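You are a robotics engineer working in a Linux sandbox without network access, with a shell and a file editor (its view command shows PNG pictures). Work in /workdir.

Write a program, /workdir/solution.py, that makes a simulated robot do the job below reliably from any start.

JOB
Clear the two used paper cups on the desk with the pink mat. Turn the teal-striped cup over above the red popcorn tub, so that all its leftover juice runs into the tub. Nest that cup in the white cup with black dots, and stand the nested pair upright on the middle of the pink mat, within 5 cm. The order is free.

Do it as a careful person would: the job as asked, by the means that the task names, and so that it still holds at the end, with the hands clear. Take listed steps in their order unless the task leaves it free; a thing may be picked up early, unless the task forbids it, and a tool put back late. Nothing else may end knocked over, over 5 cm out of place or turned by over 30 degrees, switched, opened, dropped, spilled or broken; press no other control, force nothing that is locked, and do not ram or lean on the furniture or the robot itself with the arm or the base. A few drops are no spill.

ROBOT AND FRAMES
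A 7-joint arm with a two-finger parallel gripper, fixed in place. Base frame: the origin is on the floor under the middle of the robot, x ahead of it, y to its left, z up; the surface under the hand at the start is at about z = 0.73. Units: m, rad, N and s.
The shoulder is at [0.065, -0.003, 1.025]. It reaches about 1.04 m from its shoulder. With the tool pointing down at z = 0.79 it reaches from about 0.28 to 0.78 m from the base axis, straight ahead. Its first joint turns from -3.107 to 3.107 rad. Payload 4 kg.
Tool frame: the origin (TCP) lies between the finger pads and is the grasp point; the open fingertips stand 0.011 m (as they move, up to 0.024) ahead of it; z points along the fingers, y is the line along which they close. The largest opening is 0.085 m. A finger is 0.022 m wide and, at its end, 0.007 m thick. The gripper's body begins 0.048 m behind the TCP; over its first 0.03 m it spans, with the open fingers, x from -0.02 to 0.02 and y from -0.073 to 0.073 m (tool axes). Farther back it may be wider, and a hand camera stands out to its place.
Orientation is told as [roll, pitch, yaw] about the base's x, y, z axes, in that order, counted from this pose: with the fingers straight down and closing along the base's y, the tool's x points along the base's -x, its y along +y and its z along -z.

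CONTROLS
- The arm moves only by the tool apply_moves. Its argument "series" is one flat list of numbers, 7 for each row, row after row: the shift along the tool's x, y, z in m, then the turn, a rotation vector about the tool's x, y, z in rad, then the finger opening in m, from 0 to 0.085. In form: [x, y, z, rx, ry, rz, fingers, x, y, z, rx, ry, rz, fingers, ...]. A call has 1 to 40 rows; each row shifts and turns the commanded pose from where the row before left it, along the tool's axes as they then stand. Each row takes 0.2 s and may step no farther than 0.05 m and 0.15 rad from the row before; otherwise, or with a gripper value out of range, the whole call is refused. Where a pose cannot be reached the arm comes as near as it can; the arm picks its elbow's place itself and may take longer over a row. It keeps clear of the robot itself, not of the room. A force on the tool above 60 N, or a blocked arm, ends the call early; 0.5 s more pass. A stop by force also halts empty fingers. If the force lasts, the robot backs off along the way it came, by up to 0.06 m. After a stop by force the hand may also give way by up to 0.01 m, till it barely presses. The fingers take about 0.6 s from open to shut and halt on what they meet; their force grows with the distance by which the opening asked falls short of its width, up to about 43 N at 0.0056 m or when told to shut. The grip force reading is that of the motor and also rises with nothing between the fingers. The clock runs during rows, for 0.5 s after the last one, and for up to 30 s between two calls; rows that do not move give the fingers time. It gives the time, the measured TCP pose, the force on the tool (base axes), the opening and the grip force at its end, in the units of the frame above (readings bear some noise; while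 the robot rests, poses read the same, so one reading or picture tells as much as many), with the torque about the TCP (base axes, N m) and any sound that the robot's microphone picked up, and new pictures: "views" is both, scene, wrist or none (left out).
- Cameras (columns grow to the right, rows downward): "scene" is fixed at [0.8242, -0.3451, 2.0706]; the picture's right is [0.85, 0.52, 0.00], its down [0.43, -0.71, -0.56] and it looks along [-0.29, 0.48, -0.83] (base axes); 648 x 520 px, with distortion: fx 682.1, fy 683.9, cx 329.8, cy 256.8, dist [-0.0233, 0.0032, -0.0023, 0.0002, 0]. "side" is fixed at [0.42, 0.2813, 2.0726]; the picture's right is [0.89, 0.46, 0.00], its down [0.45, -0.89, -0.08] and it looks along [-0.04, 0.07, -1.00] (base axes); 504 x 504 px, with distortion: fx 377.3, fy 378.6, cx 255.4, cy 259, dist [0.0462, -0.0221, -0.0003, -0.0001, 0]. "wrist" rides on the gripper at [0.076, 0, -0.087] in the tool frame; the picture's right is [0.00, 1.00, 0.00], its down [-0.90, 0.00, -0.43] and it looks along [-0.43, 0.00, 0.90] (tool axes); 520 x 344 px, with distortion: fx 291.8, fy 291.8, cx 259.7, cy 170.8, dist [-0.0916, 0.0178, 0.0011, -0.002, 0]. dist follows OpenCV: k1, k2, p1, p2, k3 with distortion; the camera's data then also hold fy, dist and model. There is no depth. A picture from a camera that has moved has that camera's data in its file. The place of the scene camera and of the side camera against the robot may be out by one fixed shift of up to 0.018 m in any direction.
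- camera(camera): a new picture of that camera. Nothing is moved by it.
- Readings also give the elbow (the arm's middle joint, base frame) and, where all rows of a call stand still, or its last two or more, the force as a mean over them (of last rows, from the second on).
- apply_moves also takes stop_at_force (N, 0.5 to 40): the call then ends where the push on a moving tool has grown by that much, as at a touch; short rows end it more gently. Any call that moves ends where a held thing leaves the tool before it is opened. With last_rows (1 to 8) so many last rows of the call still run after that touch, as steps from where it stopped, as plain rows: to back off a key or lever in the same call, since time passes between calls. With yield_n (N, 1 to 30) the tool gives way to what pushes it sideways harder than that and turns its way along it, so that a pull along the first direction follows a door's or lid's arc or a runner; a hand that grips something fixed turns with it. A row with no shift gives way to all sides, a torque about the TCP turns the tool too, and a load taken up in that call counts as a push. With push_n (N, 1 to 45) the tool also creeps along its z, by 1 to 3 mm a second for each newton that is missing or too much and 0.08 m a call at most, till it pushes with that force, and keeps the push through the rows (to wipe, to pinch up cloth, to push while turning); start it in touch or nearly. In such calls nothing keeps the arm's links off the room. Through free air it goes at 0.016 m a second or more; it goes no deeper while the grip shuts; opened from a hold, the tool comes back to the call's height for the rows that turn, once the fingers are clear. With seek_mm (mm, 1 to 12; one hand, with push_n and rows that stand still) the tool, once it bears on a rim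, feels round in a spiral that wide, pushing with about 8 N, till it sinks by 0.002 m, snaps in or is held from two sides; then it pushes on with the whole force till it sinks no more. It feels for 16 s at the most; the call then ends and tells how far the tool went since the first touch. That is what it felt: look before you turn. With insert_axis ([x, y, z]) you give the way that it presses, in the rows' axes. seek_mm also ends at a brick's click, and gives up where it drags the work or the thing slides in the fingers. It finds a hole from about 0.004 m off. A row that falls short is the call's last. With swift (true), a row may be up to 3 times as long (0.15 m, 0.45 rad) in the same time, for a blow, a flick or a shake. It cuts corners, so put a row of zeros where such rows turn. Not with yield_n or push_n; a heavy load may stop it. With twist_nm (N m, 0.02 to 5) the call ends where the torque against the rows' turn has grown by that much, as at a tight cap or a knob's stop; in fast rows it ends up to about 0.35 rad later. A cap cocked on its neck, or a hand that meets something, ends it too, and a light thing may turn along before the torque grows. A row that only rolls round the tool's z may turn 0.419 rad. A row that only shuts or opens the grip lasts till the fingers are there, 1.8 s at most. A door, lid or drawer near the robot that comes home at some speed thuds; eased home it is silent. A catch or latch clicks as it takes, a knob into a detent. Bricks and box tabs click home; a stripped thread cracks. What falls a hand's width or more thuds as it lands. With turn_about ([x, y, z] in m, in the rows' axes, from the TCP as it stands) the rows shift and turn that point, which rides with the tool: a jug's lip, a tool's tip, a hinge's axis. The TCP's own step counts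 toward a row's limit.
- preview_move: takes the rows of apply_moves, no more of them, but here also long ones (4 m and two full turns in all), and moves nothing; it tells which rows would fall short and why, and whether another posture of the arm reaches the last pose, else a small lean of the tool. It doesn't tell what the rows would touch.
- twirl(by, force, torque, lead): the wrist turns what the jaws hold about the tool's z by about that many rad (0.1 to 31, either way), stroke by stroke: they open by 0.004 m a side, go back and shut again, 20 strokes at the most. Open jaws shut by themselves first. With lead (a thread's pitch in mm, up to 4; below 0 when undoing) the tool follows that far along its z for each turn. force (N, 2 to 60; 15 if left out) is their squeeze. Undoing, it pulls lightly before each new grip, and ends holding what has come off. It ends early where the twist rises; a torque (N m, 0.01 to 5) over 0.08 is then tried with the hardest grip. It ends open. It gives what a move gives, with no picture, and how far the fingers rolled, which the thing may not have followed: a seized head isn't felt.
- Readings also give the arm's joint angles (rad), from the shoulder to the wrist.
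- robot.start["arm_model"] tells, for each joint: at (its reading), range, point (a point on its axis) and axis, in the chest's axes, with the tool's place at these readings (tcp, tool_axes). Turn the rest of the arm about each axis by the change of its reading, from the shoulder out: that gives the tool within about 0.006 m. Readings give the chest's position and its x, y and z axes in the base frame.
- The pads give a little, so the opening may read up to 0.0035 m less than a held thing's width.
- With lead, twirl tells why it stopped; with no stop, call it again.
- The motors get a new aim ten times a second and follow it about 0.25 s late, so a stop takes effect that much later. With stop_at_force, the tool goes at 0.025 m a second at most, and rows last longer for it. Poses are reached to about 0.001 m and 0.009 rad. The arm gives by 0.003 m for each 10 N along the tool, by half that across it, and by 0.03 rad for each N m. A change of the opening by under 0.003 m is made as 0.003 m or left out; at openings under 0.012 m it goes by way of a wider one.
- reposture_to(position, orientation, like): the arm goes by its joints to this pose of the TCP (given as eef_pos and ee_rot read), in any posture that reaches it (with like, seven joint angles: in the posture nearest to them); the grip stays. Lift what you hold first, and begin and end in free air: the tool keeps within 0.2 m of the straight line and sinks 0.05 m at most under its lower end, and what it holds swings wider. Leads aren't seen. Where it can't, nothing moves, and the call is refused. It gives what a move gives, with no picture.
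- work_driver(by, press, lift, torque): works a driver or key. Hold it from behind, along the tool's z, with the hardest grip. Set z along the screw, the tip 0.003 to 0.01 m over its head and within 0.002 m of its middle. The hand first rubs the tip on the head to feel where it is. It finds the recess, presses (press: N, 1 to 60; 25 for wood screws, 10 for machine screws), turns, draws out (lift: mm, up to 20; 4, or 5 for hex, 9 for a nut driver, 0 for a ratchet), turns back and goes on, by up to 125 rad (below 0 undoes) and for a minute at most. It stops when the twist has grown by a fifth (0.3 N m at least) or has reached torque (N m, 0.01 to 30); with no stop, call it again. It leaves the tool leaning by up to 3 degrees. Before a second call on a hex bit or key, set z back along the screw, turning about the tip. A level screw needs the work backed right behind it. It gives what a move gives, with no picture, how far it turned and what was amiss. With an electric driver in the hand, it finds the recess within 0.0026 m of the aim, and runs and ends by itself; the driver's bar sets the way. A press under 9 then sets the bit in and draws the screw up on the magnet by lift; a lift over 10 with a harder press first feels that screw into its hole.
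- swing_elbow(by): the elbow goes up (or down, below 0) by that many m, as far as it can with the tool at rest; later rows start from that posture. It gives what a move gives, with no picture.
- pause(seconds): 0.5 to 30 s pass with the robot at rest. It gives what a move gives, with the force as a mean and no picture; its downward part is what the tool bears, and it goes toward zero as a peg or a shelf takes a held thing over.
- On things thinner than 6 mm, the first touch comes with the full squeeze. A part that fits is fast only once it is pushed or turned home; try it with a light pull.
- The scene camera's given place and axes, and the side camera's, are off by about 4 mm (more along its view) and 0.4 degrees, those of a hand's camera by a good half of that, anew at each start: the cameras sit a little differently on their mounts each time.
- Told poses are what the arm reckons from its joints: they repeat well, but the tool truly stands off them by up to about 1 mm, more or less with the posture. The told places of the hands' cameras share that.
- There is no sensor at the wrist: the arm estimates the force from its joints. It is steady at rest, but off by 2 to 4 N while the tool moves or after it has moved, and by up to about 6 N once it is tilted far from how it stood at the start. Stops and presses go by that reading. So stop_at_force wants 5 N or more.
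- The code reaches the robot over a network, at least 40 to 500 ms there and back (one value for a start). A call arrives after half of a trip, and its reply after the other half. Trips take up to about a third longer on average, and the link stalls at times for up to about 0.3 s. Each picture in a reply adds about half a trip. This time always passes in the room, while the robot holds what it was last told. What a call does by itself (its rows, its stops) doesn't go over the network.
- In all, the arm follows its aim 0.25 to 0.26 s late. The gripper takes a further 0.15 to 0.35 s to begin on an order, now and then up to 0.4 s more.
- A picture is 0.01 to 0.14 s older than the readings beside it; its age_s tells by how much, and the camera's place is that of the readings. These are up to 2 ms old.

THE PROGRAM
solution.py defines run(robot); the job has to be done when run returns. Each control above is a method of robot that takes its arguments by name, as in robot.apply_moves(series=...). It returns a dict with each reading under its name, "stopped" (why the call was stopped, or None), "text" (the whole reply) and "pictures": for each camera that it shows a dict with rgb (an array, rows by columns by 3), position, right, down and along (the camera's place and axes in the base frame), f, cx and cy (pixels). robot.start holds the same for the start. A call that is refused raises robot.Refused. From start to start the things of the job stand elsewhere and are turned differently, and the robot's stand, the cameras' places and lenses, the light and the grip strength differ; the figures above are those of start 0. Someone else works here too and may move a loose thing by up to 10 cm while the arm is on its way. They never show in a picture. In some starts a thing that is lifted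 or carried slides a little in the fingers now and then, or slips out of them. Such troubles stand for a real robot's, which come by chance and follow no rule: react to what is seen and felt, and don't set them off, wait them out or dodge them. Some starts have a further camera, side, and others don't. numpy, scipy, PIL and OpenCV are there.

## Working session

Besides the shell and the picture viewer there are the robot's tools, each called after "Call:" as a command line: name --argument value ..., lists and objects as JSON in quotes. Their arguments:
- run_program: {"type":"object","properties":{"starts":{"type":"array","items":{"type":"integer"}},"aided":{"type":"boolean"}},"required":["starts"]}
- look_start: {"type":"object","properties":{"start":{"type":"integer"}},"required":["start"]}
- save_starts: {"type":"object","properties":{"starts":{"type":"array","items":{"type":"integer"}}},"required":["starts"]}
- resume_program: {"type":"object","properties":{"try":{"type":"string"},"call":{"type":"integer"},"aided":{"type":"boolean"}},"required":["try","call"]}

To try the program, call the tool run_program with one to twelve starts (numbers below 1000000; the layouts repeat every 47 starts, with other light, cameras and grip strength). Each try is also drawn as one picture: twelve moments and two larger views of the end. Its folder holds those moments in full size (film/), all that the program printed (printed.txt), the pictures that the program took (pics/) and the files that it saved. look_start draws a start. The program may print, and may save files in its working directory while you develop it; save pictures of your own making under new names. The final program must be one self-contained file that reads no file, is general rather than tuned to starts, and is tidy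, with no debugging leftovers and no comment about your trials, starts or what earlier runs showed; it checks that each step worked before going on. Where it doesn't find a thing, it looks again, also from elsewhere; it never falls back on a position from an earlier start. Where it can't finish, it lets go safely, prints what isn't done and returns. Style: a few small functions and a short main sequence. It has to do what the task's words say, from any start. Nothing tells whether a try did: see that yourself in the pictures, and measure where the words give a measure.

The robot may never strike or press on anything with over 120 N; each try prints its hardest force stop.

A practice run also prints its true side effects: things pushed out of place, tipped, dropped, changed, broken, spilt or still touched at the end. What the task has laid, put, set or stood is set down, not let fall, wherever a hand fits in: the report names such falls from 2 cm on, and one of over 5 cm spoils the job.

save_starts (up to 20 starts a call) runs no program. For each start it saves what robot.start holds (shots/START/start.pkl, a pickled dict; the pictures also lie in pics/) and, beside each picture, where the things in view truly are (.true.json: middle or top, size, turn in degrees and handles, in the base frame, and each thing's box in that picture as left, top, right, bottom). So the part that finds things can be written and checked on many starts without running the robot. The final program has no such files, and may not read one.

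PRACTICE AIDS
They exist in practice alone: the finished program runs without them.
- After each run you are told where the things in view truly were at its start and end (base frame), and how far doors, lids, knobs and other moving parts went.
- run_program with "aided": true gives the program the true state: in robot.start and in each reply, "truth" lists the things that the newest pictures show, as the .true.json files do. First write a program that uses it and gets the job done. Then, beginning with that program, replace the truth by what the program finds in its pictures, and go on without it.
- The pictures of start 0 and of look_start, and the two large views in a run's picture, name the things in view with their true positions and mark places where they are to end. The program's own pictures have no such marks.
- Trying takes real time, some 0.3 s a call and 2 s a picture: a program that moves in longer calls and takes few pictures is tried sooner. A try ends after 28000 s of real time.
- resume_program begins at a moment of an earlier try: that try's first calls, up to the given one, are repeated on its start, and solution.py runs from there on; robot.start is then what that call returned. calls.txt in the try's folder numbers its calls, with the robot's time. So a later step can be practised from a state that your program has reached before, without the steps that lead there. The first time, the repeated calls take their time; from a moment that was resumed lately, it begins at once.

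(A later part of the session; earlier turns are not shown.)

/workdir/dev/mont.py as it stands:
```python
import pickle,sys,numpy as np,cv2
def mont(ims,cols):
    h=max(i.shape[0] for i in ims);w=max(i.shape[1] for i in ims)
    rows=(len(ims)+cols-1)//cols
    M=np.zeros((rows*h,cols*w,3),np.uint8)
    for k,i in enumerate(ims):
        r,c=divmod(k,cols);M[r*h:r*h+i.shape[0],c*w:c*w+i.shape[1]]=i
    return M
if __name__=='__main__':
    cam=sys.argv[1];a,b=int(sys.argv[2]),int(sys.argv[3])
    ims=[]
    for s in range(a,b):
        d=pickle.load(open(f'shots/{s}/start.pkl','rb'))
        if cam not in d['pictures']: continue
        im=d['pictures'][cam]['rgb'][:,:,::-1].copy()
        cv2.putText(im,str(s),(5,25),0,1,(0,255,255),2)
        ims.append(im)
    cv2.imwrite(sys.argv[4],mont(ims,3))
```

View /workdir/dev/m1.png

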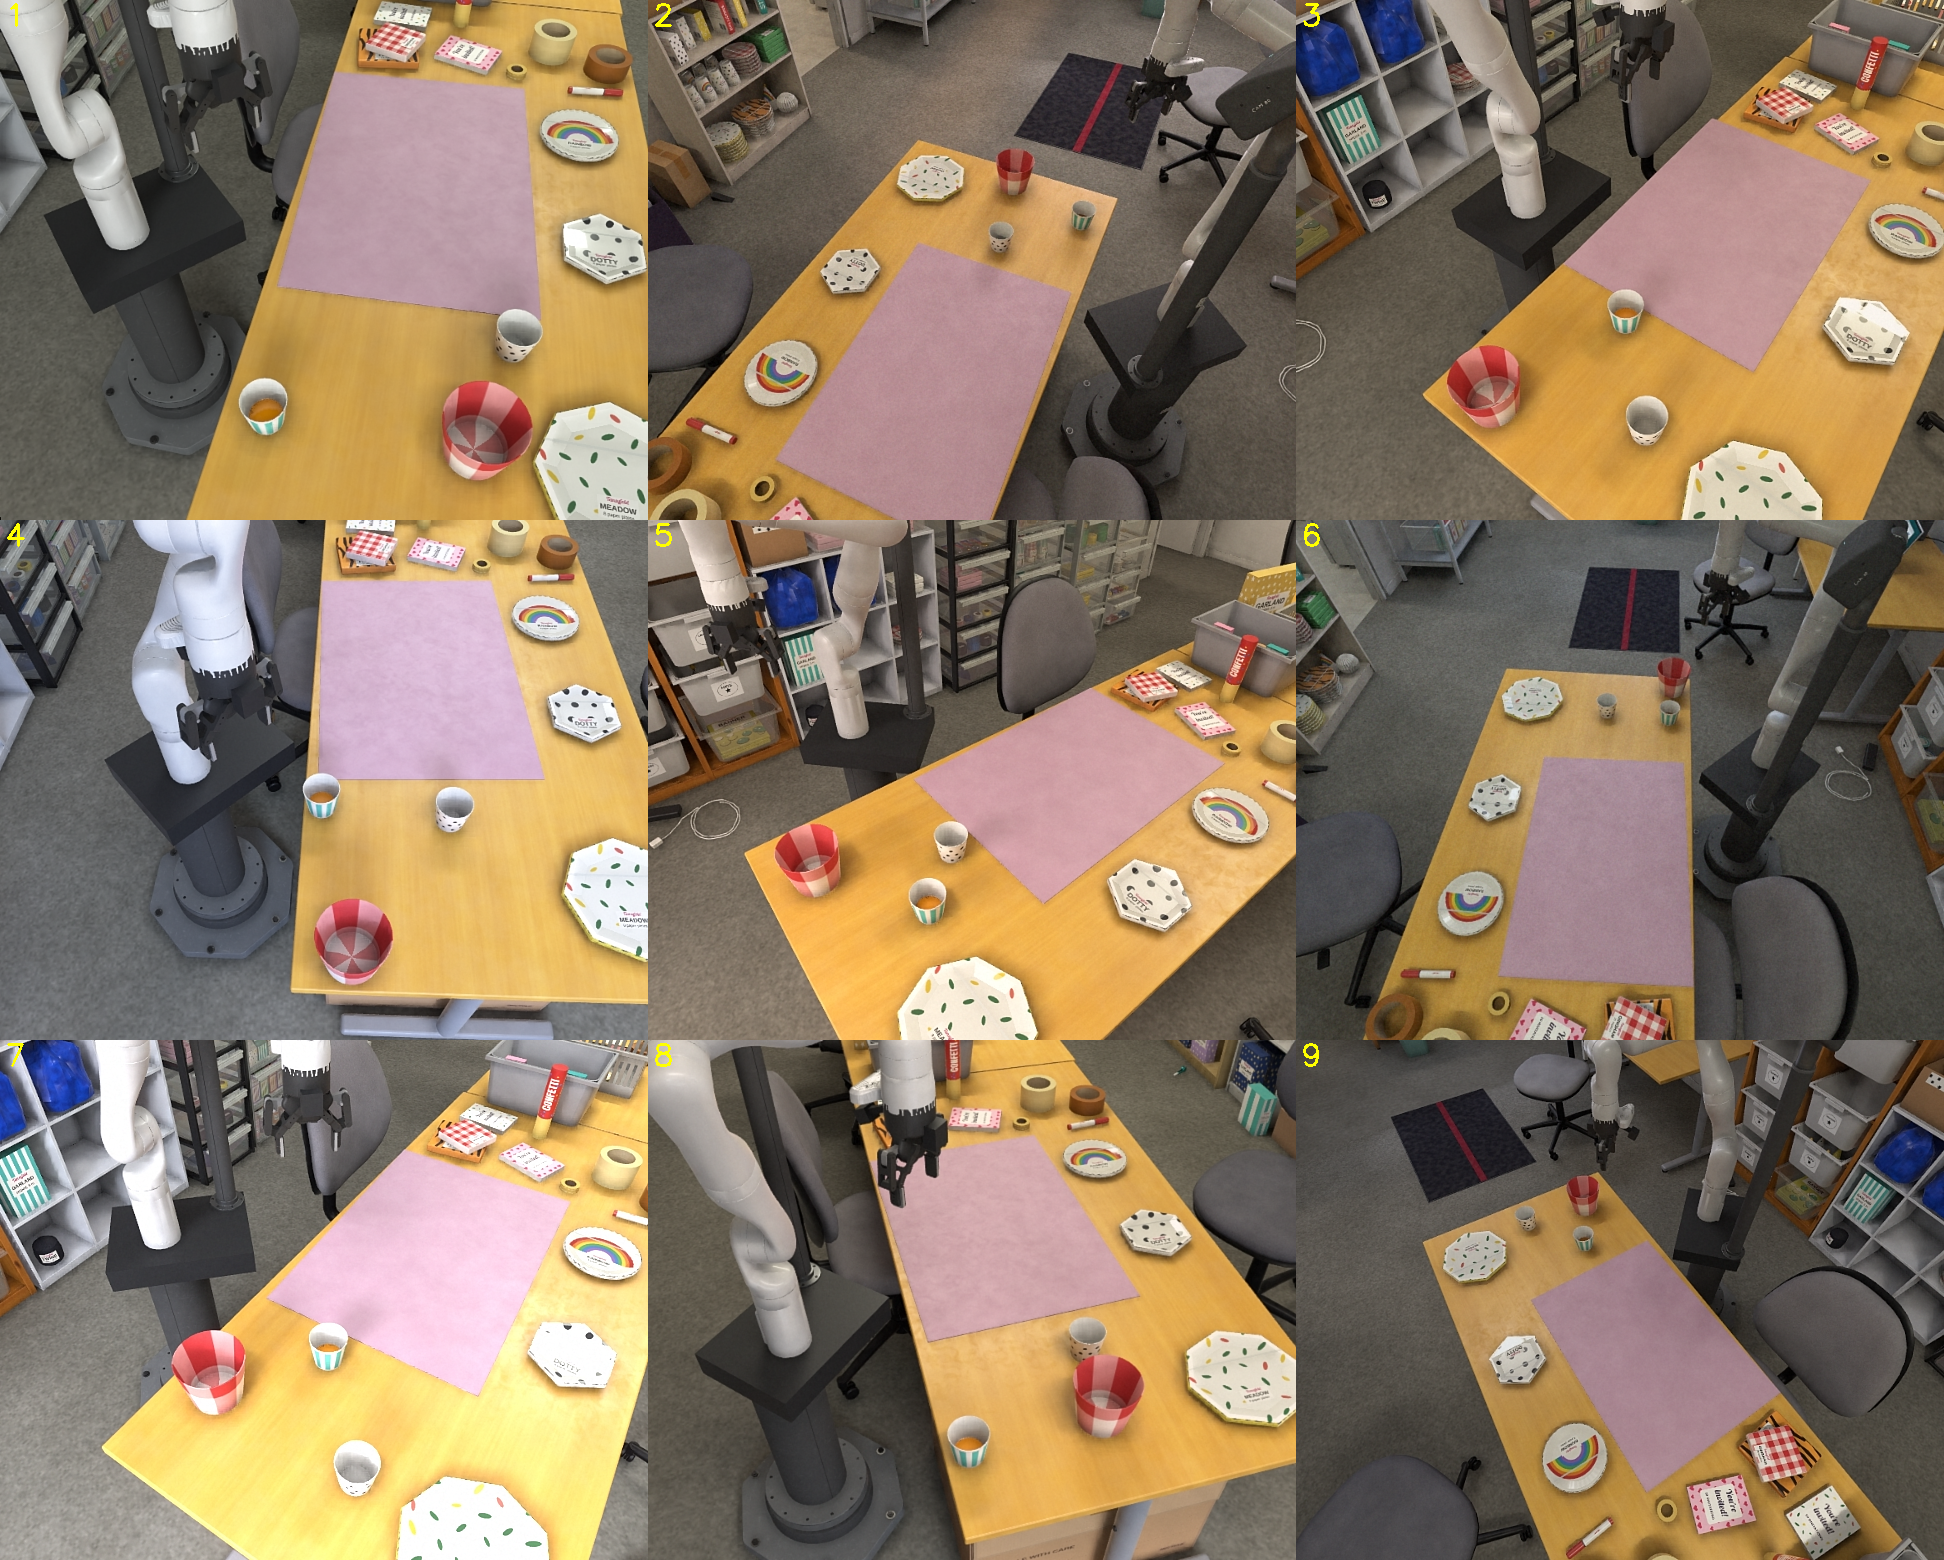

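View /workdir/dev/m2.png

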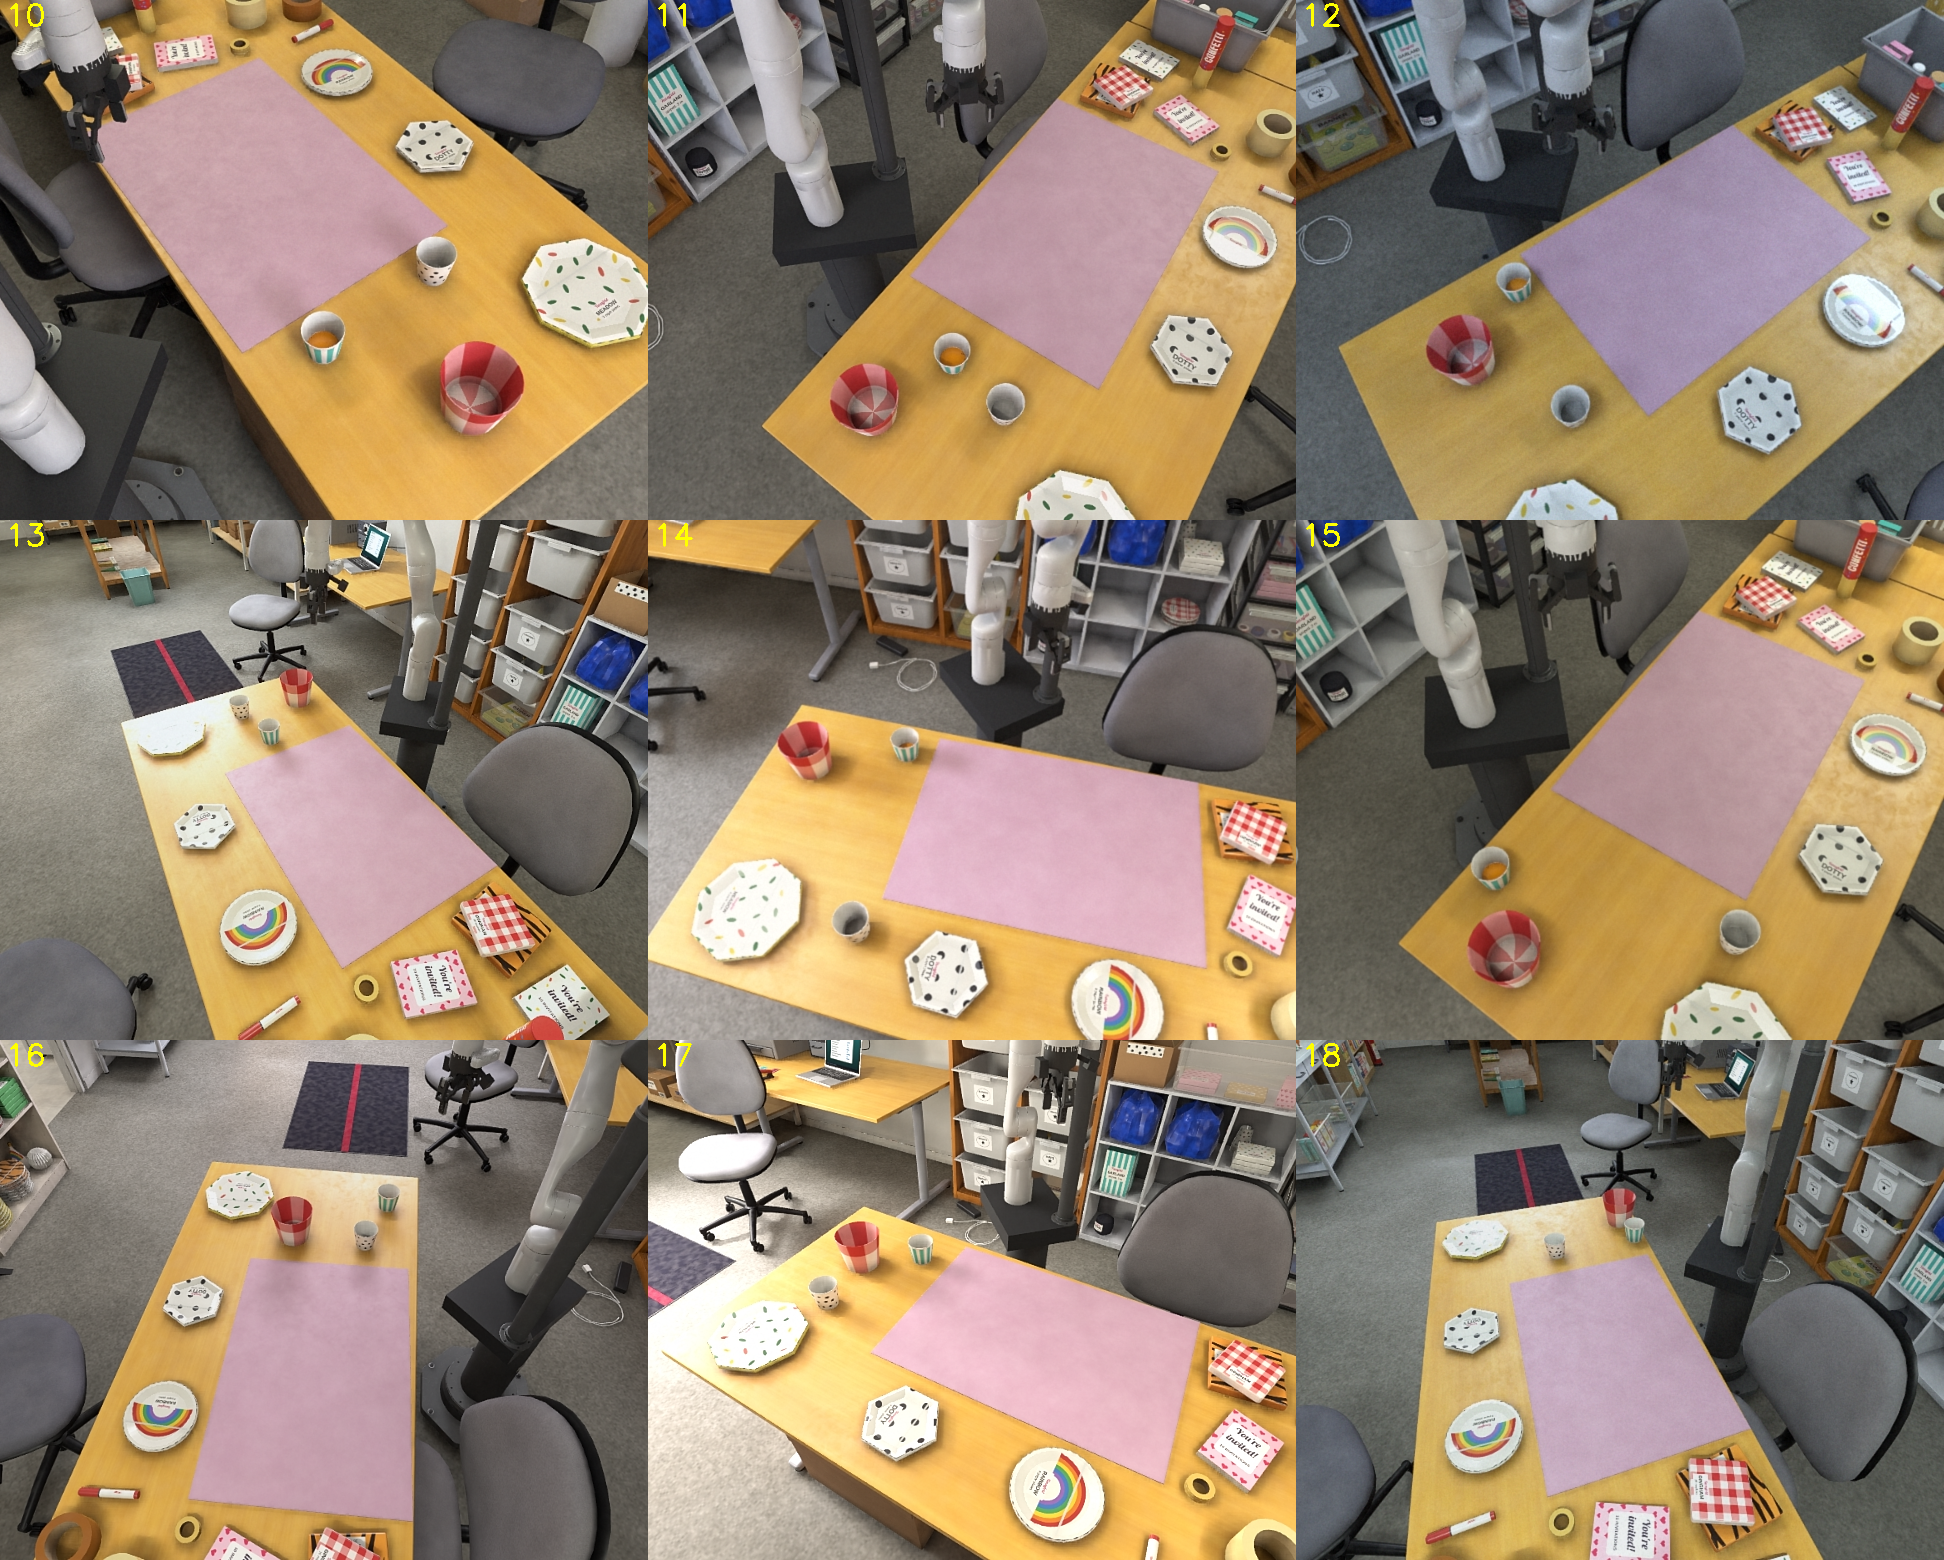

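View /workdir/dev/m3.png

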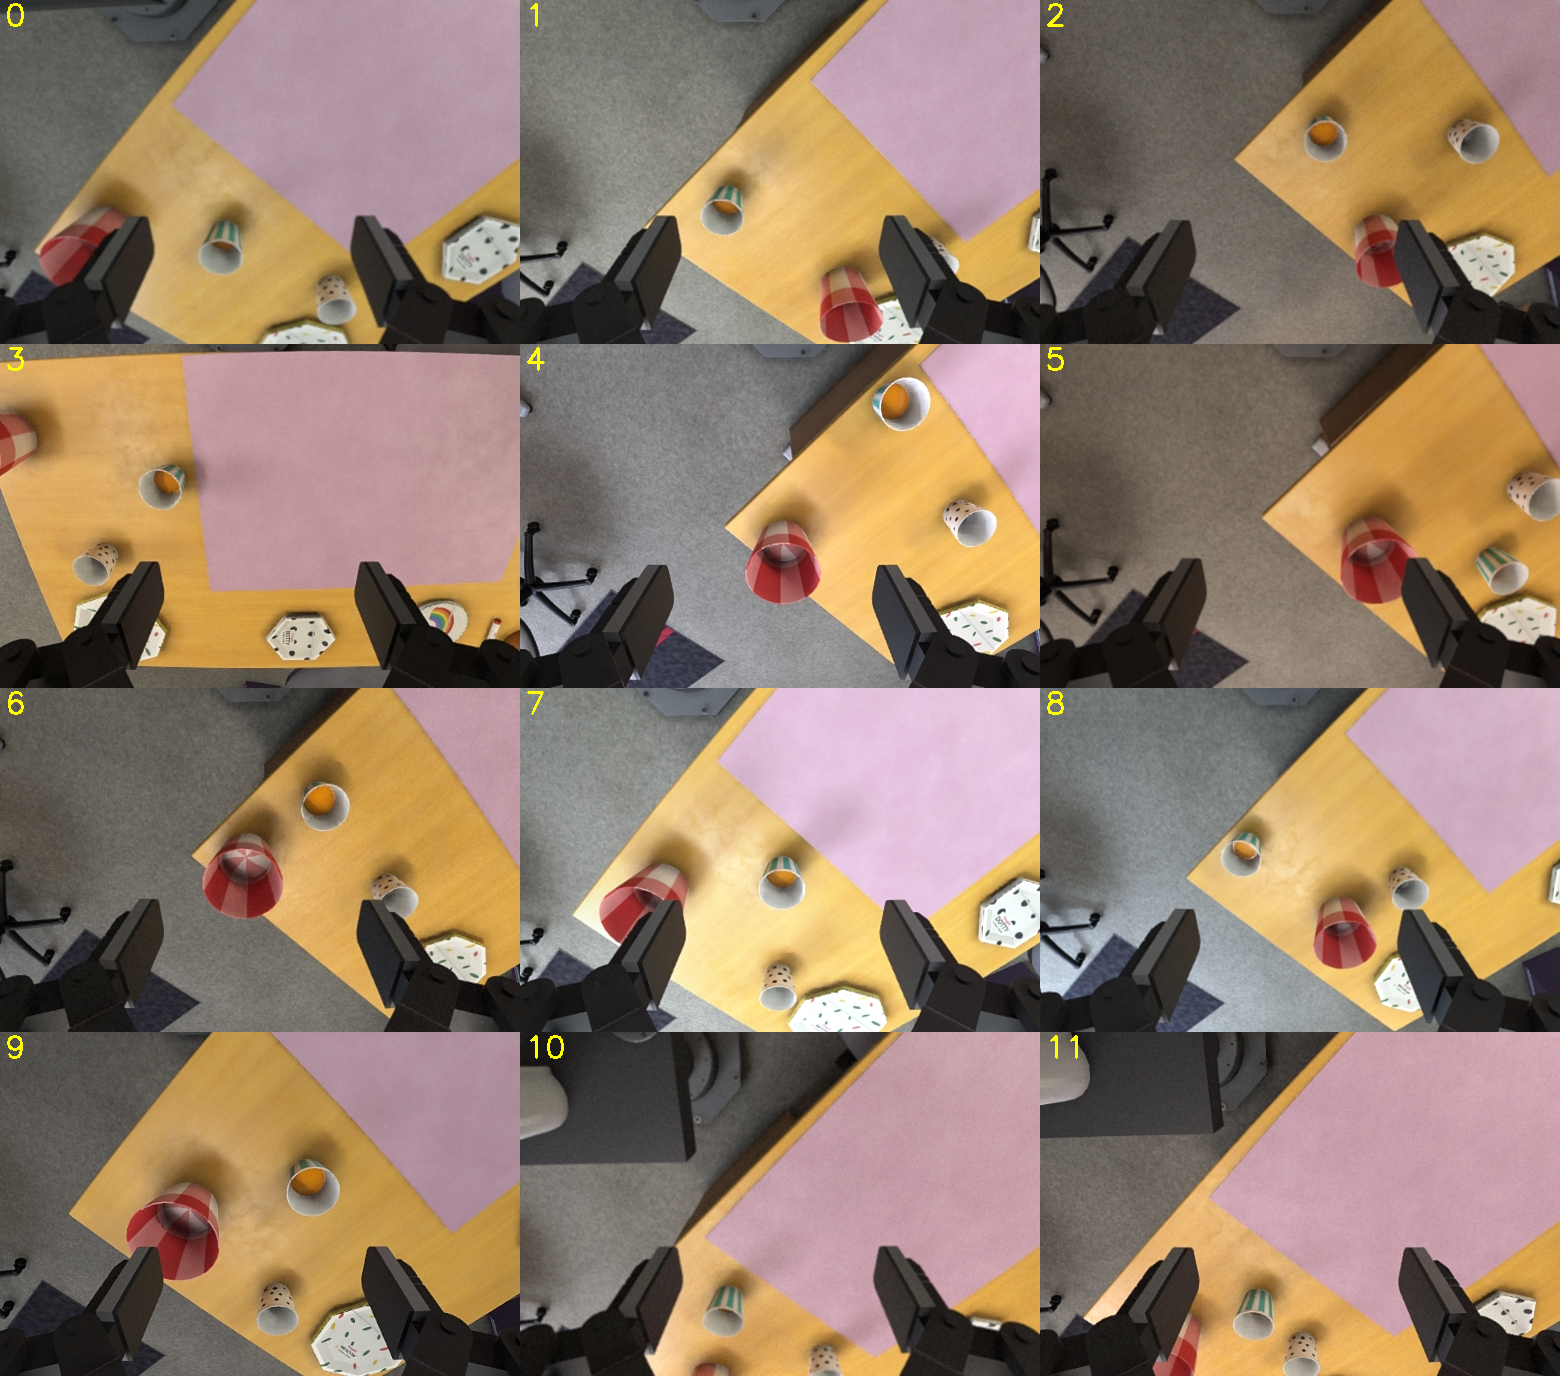

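```bash
cd /workdir; python3 -c "
import pickle,json,numpy as np
for s in range(20):
    t=json.load(open(f'shots/{s}/pics/000_scene.true.json'))['things']
    print(s)
    for x in t: print('   ',x['name'],x['centre'],x['size'],x['yaw'],x['foot_top_z'], 'r=%.2f'%np.hypot(*x['centre'][:2]))
d=pickle.load(open('shots/5/start.pkl','rb'));print(d['arm_model'])
"
```

```text
0
    treat cup [0.553, 0.295, 0.765] [0.076, 0.074, 0.07] 139.0 [0.73, 0.8] r=0.63
    popcorn tub [0.544, 0.071, 0.785] [0.13, 0.127, 0.11] 32.0 [0.73, 0.84] r=0.55
    treat cup [0.693, 0.51, 0.765] [0.076, 0.074, 0.07] 59.0 [0.73, 0.8] r=0.86
    pink desk mat [0.216, 0.654, 0.731] [0.5, 0.72, 0.003] 47.0 [0.73, 0.733] r=0.69
1
    treat cup [0.567, 0.039, 0.765] [0.076, 0.074, 0.07] -63.0 [0.73, 0.8] r=0.57
    popcorn tub [0.797, 0.286, 0.785] [0.13, 0.127, 0.11] 48.0 [0.73, 0.84] r=0.85
    treat cup [0.696, 0.467, 0.765] [0.076, 0.074, 0.07] -61.0 [0.73, 0.8] r=0.84
    pink desk mat [0.251, 0.619, 0.731] [0.5, 0.72, 0.003] 47.0 [0.73, 0.733] r=0.67
2
    treat cup [0.474, 0.069, 0.765] [0.076, 0.074, 0.07] 65.0 [0.73, 0.8] r=0.48
    popcorn tub [0.723, 0.203, 0.785] [0.13, 0.127, 0.11] 91.0 [0.73, 0.84] r=0.75
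    treat cup [0.477, 0.353, 0.765] [0.076, 0.074, 0.07] 27.0 [0.73, 0.8] r=0.59
    pink desk mat [0.145, 0.654, 0.731] [0.5, 0.72, 0.003] 47.0 [0.73, 0.733] r=0.67
3
    treat cup [0.473, -0.132, 0.765] [0.076, 0.074, 0.07] 79.0 [0.73, 0.8] r=0.49
    popcorn tub [0.382, -0.438, 0.785] [0.13, 0.127, 0.11] 13.0 [0.73, 0.84] r=0.58
    treat cup [0.65, -0.306, 0.765] [0.076, 0.074, 0.07] -167.0 [0.73, 0.8] r=0.72
    pink desk mat [0.495, 0.279, 0.731] [0.5, 0.72, 0.003] -179.0 [0.73, 0.733] r=0.57
4
    treat cup [0.331, 0.148, 0.765] [0.076, 0.074, 0.07] 12.0 [0.73, 0.8] r=0.36
    popcorn tub [0.605, -0.03, 0.785] [0.13, 0.127, 0.11] 41.0 [0.73, 0.84] r=0.61
    treat cup [0.538, 0.32, 0.765] [0.076, 0.074, 0.07] -140.0 [0.73, 0.8] r=0.63
    pink desk mat [0.18, 0.619, 0.731] [0.5, 0.72, 0.003] 47.0 [0.73, 0.733] r=0.64
5
    treat cup [0.632, 0.354, 0.765] [0.076, 0.074, 0.07] -88.0 [0.73, 0.8] r=0.72
    popcorn tub [0.583, 0.089, 0.785] [0.13, 0.127, 0.11] -120.0 [0.73, 0.84] r=0.59
    treat cup [0.471, 0.373, 0.765] [0.076, 0.074, 0.07] -87.0 [0.73, 0.8] r=0.60
    pink desk mat [0.145, 0.654, 0.731] [0.5, 0.72, 0.003] 47.0 [0.73, 0.733] r=0.67
6
    treat cup [0.422, 0.125, 0.765] [0.076, 0.074, 0.07] -96.0 [0.73, 0.8] r=0.44
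    popcorn tub [0.539, -0.004, 0.785] [0.13, 0.127, 0.11] 103.0 [0.73, 0.84] r=0.54
    treat cup [0.603, 0.281, 0.765] [0.076, 0.074, 0.07] -171.0 [0.73, 0.8] r=0.67
    pink desk mat [0.145, 0.654, 0.731] [0.5, 0.72, 0.003] 47.0 [0.73, 0.733] r=0.67
7
    treat cup [0.501, 0.327, 0.765] [0.076, 0.074, 0.07] -94.0 [0.73, 0.8] r=0.60
    popcorn tub [0.536, 0.102, 0.785] [0.13, 0.127, 0.11] -88.0 [0.73, 0.84] r=0.55
    treat cup [0.762, 0.319, 0.765] [0.076, 0.074, 0.07] 18.0 [0.73, 0.8] r=0.83
    pink desk mat [0.216, 0.654, 0.731] [0.5, 0.72, 0.003] 47.0 [0.73, 0.733] r=0.69
8
    treat cup [0.528, -0.038, 0.765] [0.076, 0.074, 0.07] 24.0 [0.73, 0.8] r=0.53
    popcorn tub [0.705, 0.166, 0.785] [0.13, 0.127, 0.11] 141.0 [0.73, 0.84] r=0.72
    treat cup [0.609, 0.299, 0.765] [0.076, 0.074, 0.07] -167.0 [0.73, 0.8] r=0.68
    pink desk mat [0.216, 0.583, 0.731] [0.5, 0.72, 0.003] 47.0 [0.73, 0.733] r=0.62
9
    treat cup [0.502, 0.273, 0.765] [0.076, 0.074, 0.07] -61.0 [0.73, 0.8] r=0.57
    popcorn tub [0.562, 0.077, 0.785] [0.13, 0.127, 0.11] -48.0 [0.73, 0.84] r=0.57
    treat cup [0.754, 0.229, 0.765] [0.076, 0.074, 0.07] -132.0 [0.73, 0.8] r=0.79
    pink desk mat [0.18, 0.619, 0.731] [0.5, 0.72, 0.003] 47.0 [0.73, 0.733] r=0.64
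10
    treat cup [0.45, 0.259, 0.765] [0.076, 0.074, 0.07] 5.0 [0.73, 0.8] r=0.52
    popcorn tub [0.714, 0.194, 0.785] [0.13, 0.127, 0.11] -101.0 [0.73, 0.84] r=0.74
    treat cup [0.627, 0.462, 0.765] [0.076, 0.074, 0.07] 38.0 [0.73, 0.8] r=0.78
    pink desk mat [0.216, 0.654, 0.731] [0.5, 0.72, 0.003] 47.0 [0.73, 0.733] r=0.69
11
    treat cup [0.501, 0.26, 0.765] [0.076, 0.074, 0.07] -177.0 [0.73, 0.8] r=0.56
    popcorn tub [0.582, 0.081, 0.785] [0.13, 0.127, 0.11] 94.0 [0.73, 0.84] r=0.59
    treat cup [0.626, 0.349, 0.765] [0.076, 0.074, 0.07] -142.0 [0.73, 0.8] r=0.72
    pink desk mat [0.18, 0.619, 0.731] [0.5, 0.72, 0.003] 47.0 [0.73, 0.733] r=0.64
12
    treat cup [0.409, 0.18, 0.765] [0.076, 0.074, 0.07] 171.0 [0.73, 0.8] r=0.45
    popcorn tub [0.598, 0.126, 0.785] [0.13, 0.127, 0.11] 20.0 [0.73, 0.84] r=0.61
    treat cup [0.668, 0.367, 0.765] [0.076, 0.074, 0.07] 45.0 [0.73, 0.8] r=0.76
    pink desk mat [0.216, 0.583, 0.731] [0.5, 0.72, 0.003] 47.0 [0.73, 0.733] r=0.62
13
    treat cup [0.53, 0.423, 0.765] [0.076, 0.074, 0.07] -29.0 [0.73, 0.8] r=0.68
    popcorn tub [0.517, 0.158, 0.785] [0.13, 0.127, 0.11] 113.0 [0.73, 0.84] r=0.54
    treat cup [0.697, 0.312, 0.765] [0.076, 0.074, 0.07] 114.0 [0.73, 0.8] r=0.76
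    pink desk mat [0.18, 0.689, 0.731] [0.5, 0.72, 0.003] 47.0 [0.73, 0.733] r=0.71
14
    treat cup [0.414, 0.16, 0.765] [0.076, 0.074, 0.07] 85.0 [0.73, 0.8] r=0.44
    popcorn tub [0.656, 0.067, 0.785] [0.13, 0.127, 0.11] -49.0 [0.73, 0.84] r=0.66
    treat cup [0.728, 0.561, 0.765] [0.076, 0.074, 0.07] 108.0 [0.73, 0.8] r=0.92
    pink desk mat [0.216, 0.583, 0.731] [0.5, 0.72, 0.003] 47.0 [0.73, 0.733] r=0.62
15
    treat cup [0.504, 0.019, 0.765] [0.076, 0.074, 0.07] -74.0 [0.73, 0.8] r=0.50
    popcorn tub [0.687, 0.041, 0.785] [0.13, 0.127, 0.11] 42.0 [0.73, 0.84] r=0.69
    treat cup [0.724, 0.474, 0.765] [0.076, 0.074, 0.07] 24.0 [0.73, 0.8] r=0.87
    pink desk mat [0.216, 0.583, 0.731] [0.5, 0.72, 0.003] 47.0 [0.73, 0.733] r=0.62
16
    treat cup [0.561, 0.088, 0.765] [0.076, 0.074, 0.07] -177.0 [0.73, 0.8] r=0.57
    popcorn tub [0.648, 0.423, 0.785] [0.13, 0.127, 0.11] -28.0 [0.73, 0.84] r=0.77
    treat cup [0.473, 0.265, 0.765] [0.076, 0.074, 0.07] 43.0 [0.73, 0.8] r=0.54
    pink desk mat [0.216, 0.654, 0.731] [0.5, 0.72, 0.003] 47.0 [0.73, 0.733] r=0.69
17
    treat cup [0.457, 0.252, 0.765] [0.076, 0.074, 0.07] -140.0 [0.73, 0.8] r=0.52
    popcorn tub [0.637, 0.223, 0.785] [0.13, 0.127, 0.11] -115.0 [0.73, 0.84] r=0.67
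    treat cup [0.746, 0.38, 0.765] [0.076, 0.074, 0.07] -138.0 [0.73, 0.8] r=0.84
    pink desk mat [0.216, 0.654, 0.731] [0.5, 0.72, 0.003] 47.0 [0.73, 0.733] r=0.69
18
    treat cup [0.397, 0.161, 0.765] [0.076, 0.074, 0.07] 53.0 [0.73, 0.8] r=0.43
    popcorn tub [0.507, 0.083, 0.785] [0.13, 0.127, 0.11] 148.0 [0.73, 0.84] r=0.51
    treat cup [0.602, 0.384, 0.765] [0.076, 0.074, 0.07] -170.0 [0.73, 0.8] r=0.71
    pink desk mat [0.216, 0.654, 0.731] [0.5, 0.72, 0.003] 47.0 [0.73, 0.733] r=0.69
19
    treat cup [0.46, -0.142, 0.765] [0.076, 0.074, 0.07] -117.0 [0.73, 0.8] r=0.48
    popcorn tub [0.438, -0.431, 0.785] [0.13, 0.127, 0.11] 34.0 [0.73, 0.84] r=0.61
    treat cup [0.66, -0.316, 0.765] [0.076, 0.074, 0.07] 44.0 [0.73, 0.8] r=0.73
    pink desk mat [0.515, 0.31, 0.731] [0.5, 0.72, 0.003] 2.0 [0.73, 0.733] r=0.60
{'at': [-2.15304, -0.57735, -1.18089, 1.5701, -0.54262, 1.78024, -2.22756], 'range': [[-3.05433, 3.05433], [-2.19911, 2.19911], [-3.05433, 3.05433], [0.03491, 2.53073], [-3.05433, 3.05433], [-2.04204, 2.04204], [-3.05433, 3.05433]], 'point': [[0.06, 0.0, -0.1284], [0.0555, 0.003, 0.0], [0.1133, 0.1024, 0.1763], [0.1812, 0.2011, 0.3493], [0.3105, 0.0425, 0.3895], [0.374, -0.0394, 0.4115], [0.3742, -0.0393, 0.2441]], 'axis': [[0.0, 0.0, 1.0], [0.8353, -0.5498, 0.0], [-0.3001, -0.456, -0.8379], [0.7436, 0.4383, -0.5049], [-0.5977, 0.7742, -0.2081], [0.7916, 0.6111, 0.0002], [-0.0003, 0.0002, 1.0]], 'slides': [False, False, False, False, False, False, False], 'tcp': [0.3742, -0.0393, 0.102], 'tool_axes': [[-1.0, -0.0007, -0.0003], [-0.0007, 1.0, -0.0002], [0.0003, -0.0002, -1.0]]}
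```

```bash
cd /workdir; python3 dev/mont.py side 0 12 dev/m4.png; python3 -c "
import cv2,json,numpy as np,sys
sys.path.insert(0,'dev')
from mont import mont
ims=[]
for s in [1,3,4,9,10,13,14,17]:
  for cam in ['scene','wrist']:
    im=cv2.imread(f'shots/{s}/pics/000_{cam}.png')
    for x in json.load(open(f'shots/{s}/pics/000_{cam}.true.json'))['things']:
        if 'cup' in x['name']:
            l,t,r,b=x['box'];cx,cy=(l+r)//2,(t+b)//2
            p=cv2.copyMakeBorder(im,50,50,50,50,0)[cy+10:cy+90,cx+10:cx+90]
            ims.append(cv2.resize(p,None,fx=3,fy=3,interpolation=cv2.INTER_CUBIC))
cv2.imwrite('dev/m5.png',mont(ims,6))
"
```

```text
(no output)
```

View /workdir/dev/m5.png

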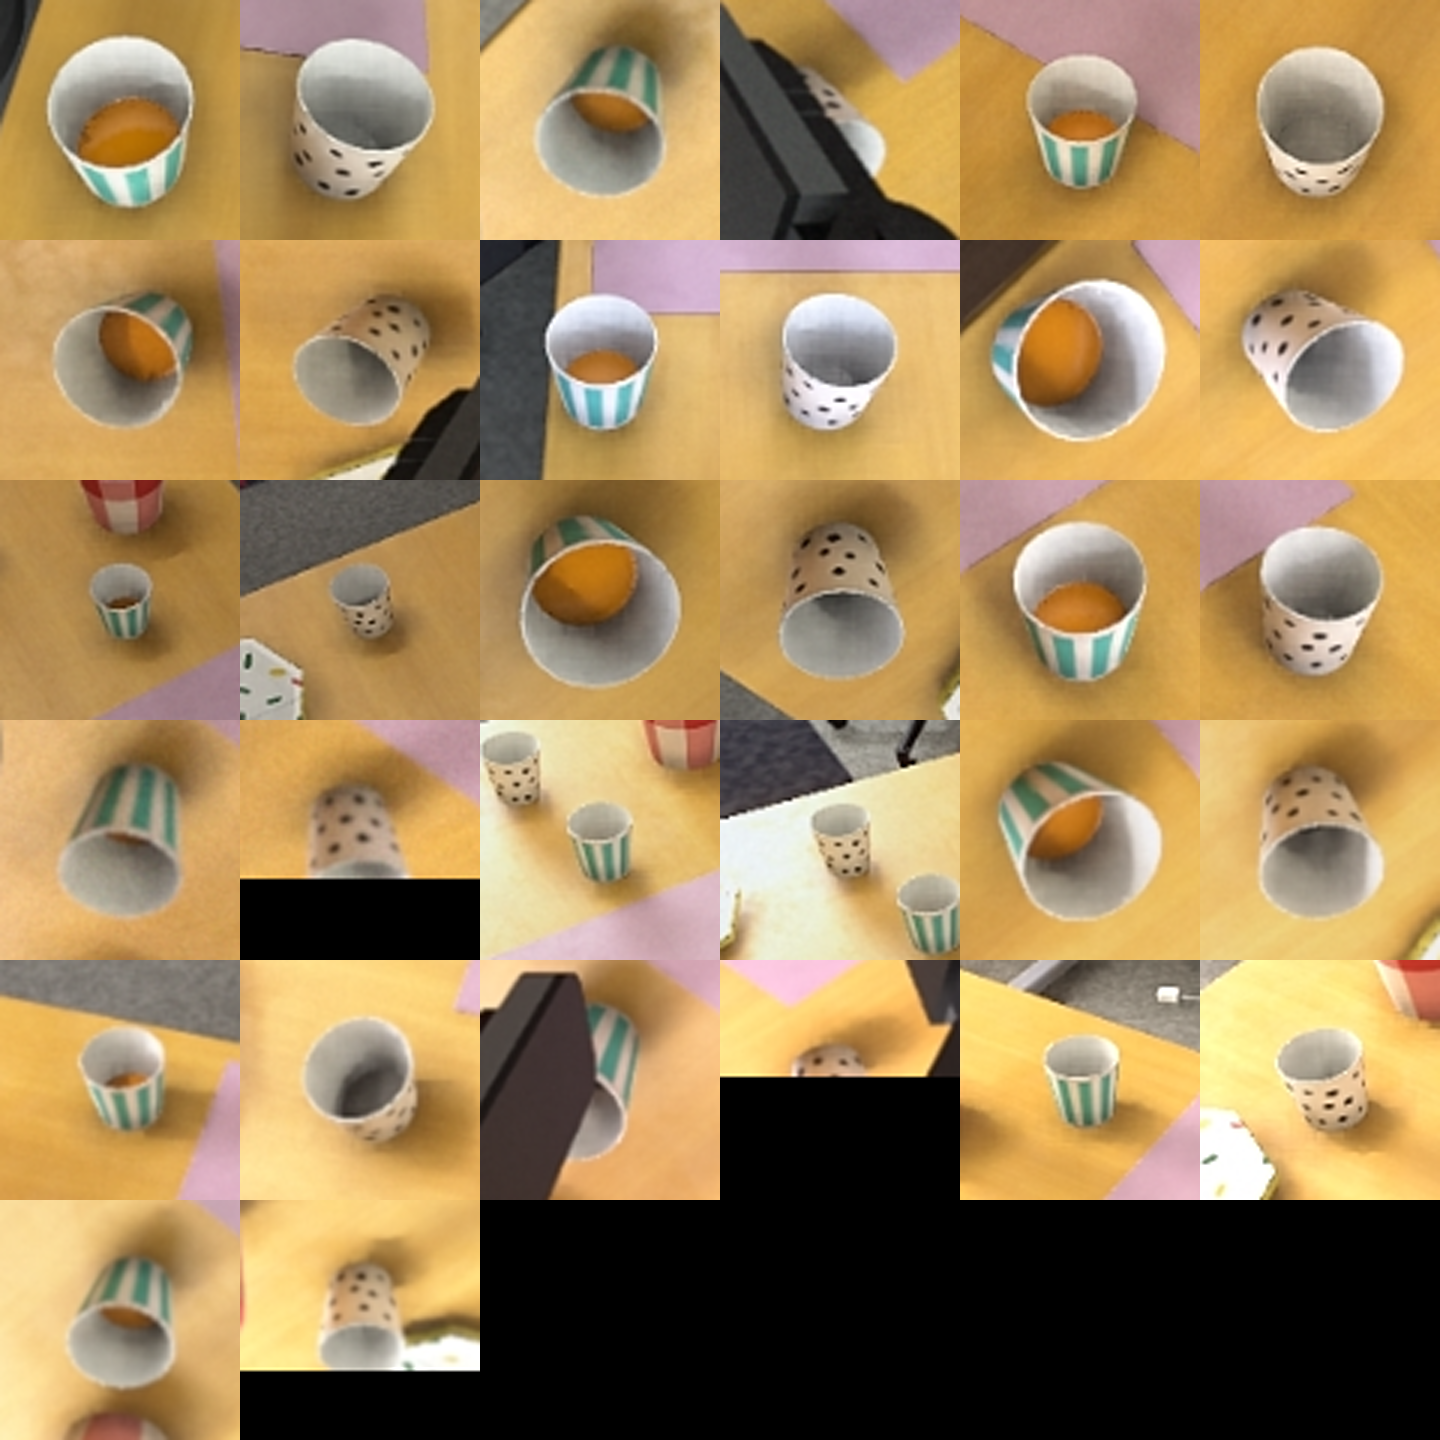

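```bash
cd /workdir; cat > dev/lib0.py <<'E'
import numpy as np, cv2
from scipy.spatial.transform import Rotation as Rot
UP=np.array([0,0,1.]); DOWN=np.diag([-1.,1,-1])
def rot(v): return Rot.from_rotvec(v).as_matrix()
def facing(h,a):
    z=np.array([np.cos(h)*np.cos(a),np.sin(h)*np.cos(a),-np.sin(a)]); y=np.array([np.sin(h),-np.cos(h),0])
    return np.c_[np.cross(y,z),y,z]
class Arm:
    def __init__(s,robot):
        s.r=robot; s.last=robot.start; s.w=0.085
        m=robot.start.get('arm_model')
        if m:
            s.q0=np.array(m['at']); s.lim=np.array(m['range']); c=np.array(robot.start['chest position'])
            s.pt=np.array(m['point'])+c; s.ax=np.array(m['axis']); s.tcp=np.array(m['tcp'])+c; s.R0=np.array(m['tool_axes']).T
    def fk(s,q):
        R=np.eye(3);t=np.zeros(3);P=[];A=[]
        for i in range(7):
            P.append(R@s.pt[i]+t);A.append(R@s.ax[i])
            r=rot(s.ax[i]*(q[i]-s.q0[i])); t=t+R@(s.pt[i]-r@s.pt[i]); R=R@r
        return R@s.tcp+t,R@s.R0,np.array(P),np.array(A)
    def ik(s,p,R,q,n=60):
        q=np.array(q,float)
        for _ in range(n):
            a,B,P,A=s.fk(q); e=np.r_[p-a,0.3*Rot.from_matrix(R@B.T).as_rotvec()]
            if np.linalg.norm(e)<5e-4: break
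            J=np.c_[np.cross(A,a-P),0.3*A].T
            d=J.T@np.linalg.solve(J@J.T+1e-3*np.eye(6),e); d*=min(1,0.4/np.abs(d).max())
            q=np.clip(q+d,s.lim[:,0]+.05,s.lim[:,1]-.05)
        return q,np.linalg.norm(e)
    @property
    def p(s): return np.array(s.last['eef_pos'])
    @property
    def R(s): return Rot.from_euler('xyz',s.last['ee_rot']).as_matrix()@DOWN
    def rows(s,poses,step=0.04,turn=0.12):
        p,R=s.p,s.R;out=[]
        for q,Q in poses:
            v=Rot.from_matrix(R.T@Q).as_rotvec()
            n=int(max(1,np.ceil(np.linalg.norm(q-p)/step),np.ceil(np.linalg.norm(v)/turn)))
            d=(q-p)/n
            for i in range(n):
                out.append([*(R.T@d),*(v/n),s.w]); R=R@rot(v/n)
            p=q
        return out
    def go(s,poses,step=0.04,turn=0.12,views=None,tag='',**k):
        rows=s.rows(poses,step,turn)
        for i in range(0,len(rows),40):
            kk=dict(k)
            if views and i+40>=len(rows): kk['views']=views
            s.last=s.r.apply_moves(series=[float(x) for r in rows[i:i+40] for x in r],**kk)
            if s.last['stopped']: break
        s.log(tag,poses[-1]); return s.last
    def log(s,tag,t=None):
        l=s.last
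        e='' if t is None else 'err %s %.3f'%(np.round(1000*(s.p-t[0]),1),Rot.from_matrix(s.R.T@t[1]).magnitude())
        print(tag,l['time_s'],e,'F',l['ft_force'],'w',l['width'],l['finger_force'],'q',l['joint angles'],l['stopped'],[ (k,l[k]) for k in l if 'sound' in k])
    def grip(s,w,views=None,n=3):
        s.w=w; k={'views':views} if views else {}
        s.last=s.r.apply_moves(series=[0,0,0,0,0,0,w]*n,**k); s.log('grip %.4f'%w)
    def posture(s,p,R,like):
        q,e=s.ik(p,R,like)
        s.last=s.r.reposture_to(position=[float(x) for x in p],orientation=[float(x) for x in Rot.from_matrix(R@DOWN).as_euler('xyz')],like=[float(x) for x in q]); s.log('posture %s %.3f'%(q.round(2),e),(p,R))
E
cat dev/lib0.py > solution.py; cat >> solution.py <<'E'
def run(robot):
    a=Arm(robot); T=robot.start['truth']; print(T)
    T=T['things'] if isinstance(T,dict) else T
    teal,tub,dot,mat=[np.array(t['centre']) for t in T[:4]]
    h=np.arctan2(teal[1],teal[0]); R=facing(h,np.radians(30)); f=np.array([np.cos(h),np.sin(h),0])
    g=np.r_[teal[:2],0.792]
    print(robot.preview_move(series=[float(x) for r in a.rows([(g-0.1*f+0.15*UP,R)],1,1) for x in r]))
    a.posture(g-0.1*f+0.15*UP,R,[h,0,0,2,0,-1,1.57])
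    a.go([(g-0.1*f+0.15*UP,R)],views='both')
    print(a.last['text'])
    a.go([(g-0.08*R[:,2],R)],views='both')
    a.go([(g,R)],step=0.015,views='both')
    for w in (0.079,0.076,0.073,0.070,0.067):
        a.grip(w,views='wrist')
    a.go([(g+0.05*UP,R)],step=0.015,views='both')
    print(a.last['text'])
    a.go([(g+0.2*UP,R)],views='both')
    print(a.last['truth'])
E
```

```text
(no output)
```

Call:
run_program --starts '[0]' --aided true

```text
start 0: the program crashed; ended at 0 s after 2 calls; force stops 0; side effects: none; picture: runs/002_start0/film.png
truly, at the start (base frame, m): treat cup middle [0.553, 0.295, 0.765], turned 139.0 degrees; popcorn tub middle [0.544, 0.071, 0.785], turned 32.0 degrees; treat cup middle [0.693, 0.51, 0.765], turned 59.0 degrees; pink desk mat middle [0.216, 0.654, 0.731], turned 47.0 degrees
truly, at the end (base frame, m): treat cup middle [0.553, 0.295, 0.765], turned 139.0 degrees; popcorn tub middle [0.544, 0.071, 0.785], turned 32.0 degrees; treat cup middle [0.693, 0.51, 0.765], turned 59.0 degrees; pink desk mat middle [0.216, 0.654, 0.731], turned 47.0 degrees
0.785], 'size': [0.13, 0.127, 0.11], 'yaw': 32.0, 'tilt': 0, 'foot_top_z': [0.73, 0.84]}, {'name': 'treat cup', 'centre': [0.693, 0.51, 0.765], 'size': [0.076, 0.074, 0.07], 'yaw': 59.0, 'tilt': 0, 'foot_top_z': [0.73, 0.8]}, {'name': 'pink desk mat', 'centre': [0.216, 0.654, 0.731], 'size': [0.5, 0.72, 0.003], 'yaw': 47.0, 'tilt': 0, 'foot_top_z': [0.73, 0.733]}]
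{'stopped': None, 'text': 'would fall short: row 3 (row 3: joint 4 at its end (1 is at the shoulder); short by 0.031 m and 0.332 rad; no clear posture reaches the last pose from here; it does with the tool turned by [-0.122, -0.07, -0.227] rad about the base axes)', 'would fall short': 'row 3 (row 3: joint 4 at its end (1 is at the shoulder); short by 0.031 m and 0.332 rad; no clear posture reaches the last pose from here; it does with the tool turned by [-0.122, -0.07, -0.227] rad about the base axes)', 'truth': [{'name': 'treat cup', 'centre': [0.553, 0.295, 0.765], 'size': [0.076, 0.074, 0.07], 'yaw': 139.0, 'tilt': 0, 'foot_top_z': [0.73, 0.8]}, {'name': 'popcorn tub', 'centre': [0.544, 0.071, 0.785], 'size': [0.13, 0.127, 0.11], 'yaw': 32.0, 'tilt': 0, 'foot_top_z': [0.73, 0.84]}, {'name': 'treat cup', 'centre': [0.693, 0.51, 0.765], 'size': [0.076, 0.074, 0.07], 'yaw': 59.0, 'tilt': 0, 'foot_top_z': [0.73, 0.8]}, {'name': 'pink desk mat', 'centre': [0.216, 0.654, 0.731], 'size': [0.5, 0.72, 0.003], 'yaw': 47.0, 'tilt': 0, 'foot_top_z': [0.73, 0.733]}], 'pictures': {}}
Traceback (most recent call last):
  File "solution.py", line 69, in run
    a.posture(g-0.1*f+0.15*UP,R,[h,0,0,2,0,-1,1.57])
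    ~~~~~~~~~^^^^^^^^^^^^^^^^^^^^^^^^^^^^^^^^^^^^^^^
  File "solution.py", line 61, in posture
    s.last=s.r.reposture_to(position=[float(x) for x in p],orientation=[float(x) for x in Rot.from_matrix(R@DOWN).as_euler('xyz')],like=[float(x) for x in q]); s.log('posture %s %.3f'%(q.round(2),e),(p,R))
           ~~~~~~~~~~~~~~~~^^^^^^^^^^^^^^^^^^^^^^^^^^^^^^^^^^^^^^^^^^^^^^^^^^^^^^^^^^^^^^^^^^^^^^^^^^^^^^^^^^^^^^^^^^^^^^^^^^^^^^^^^^^^^^^^^^^^^^^^^^^^^^^^^^^
Refused: it found no way there; nothing moved
```

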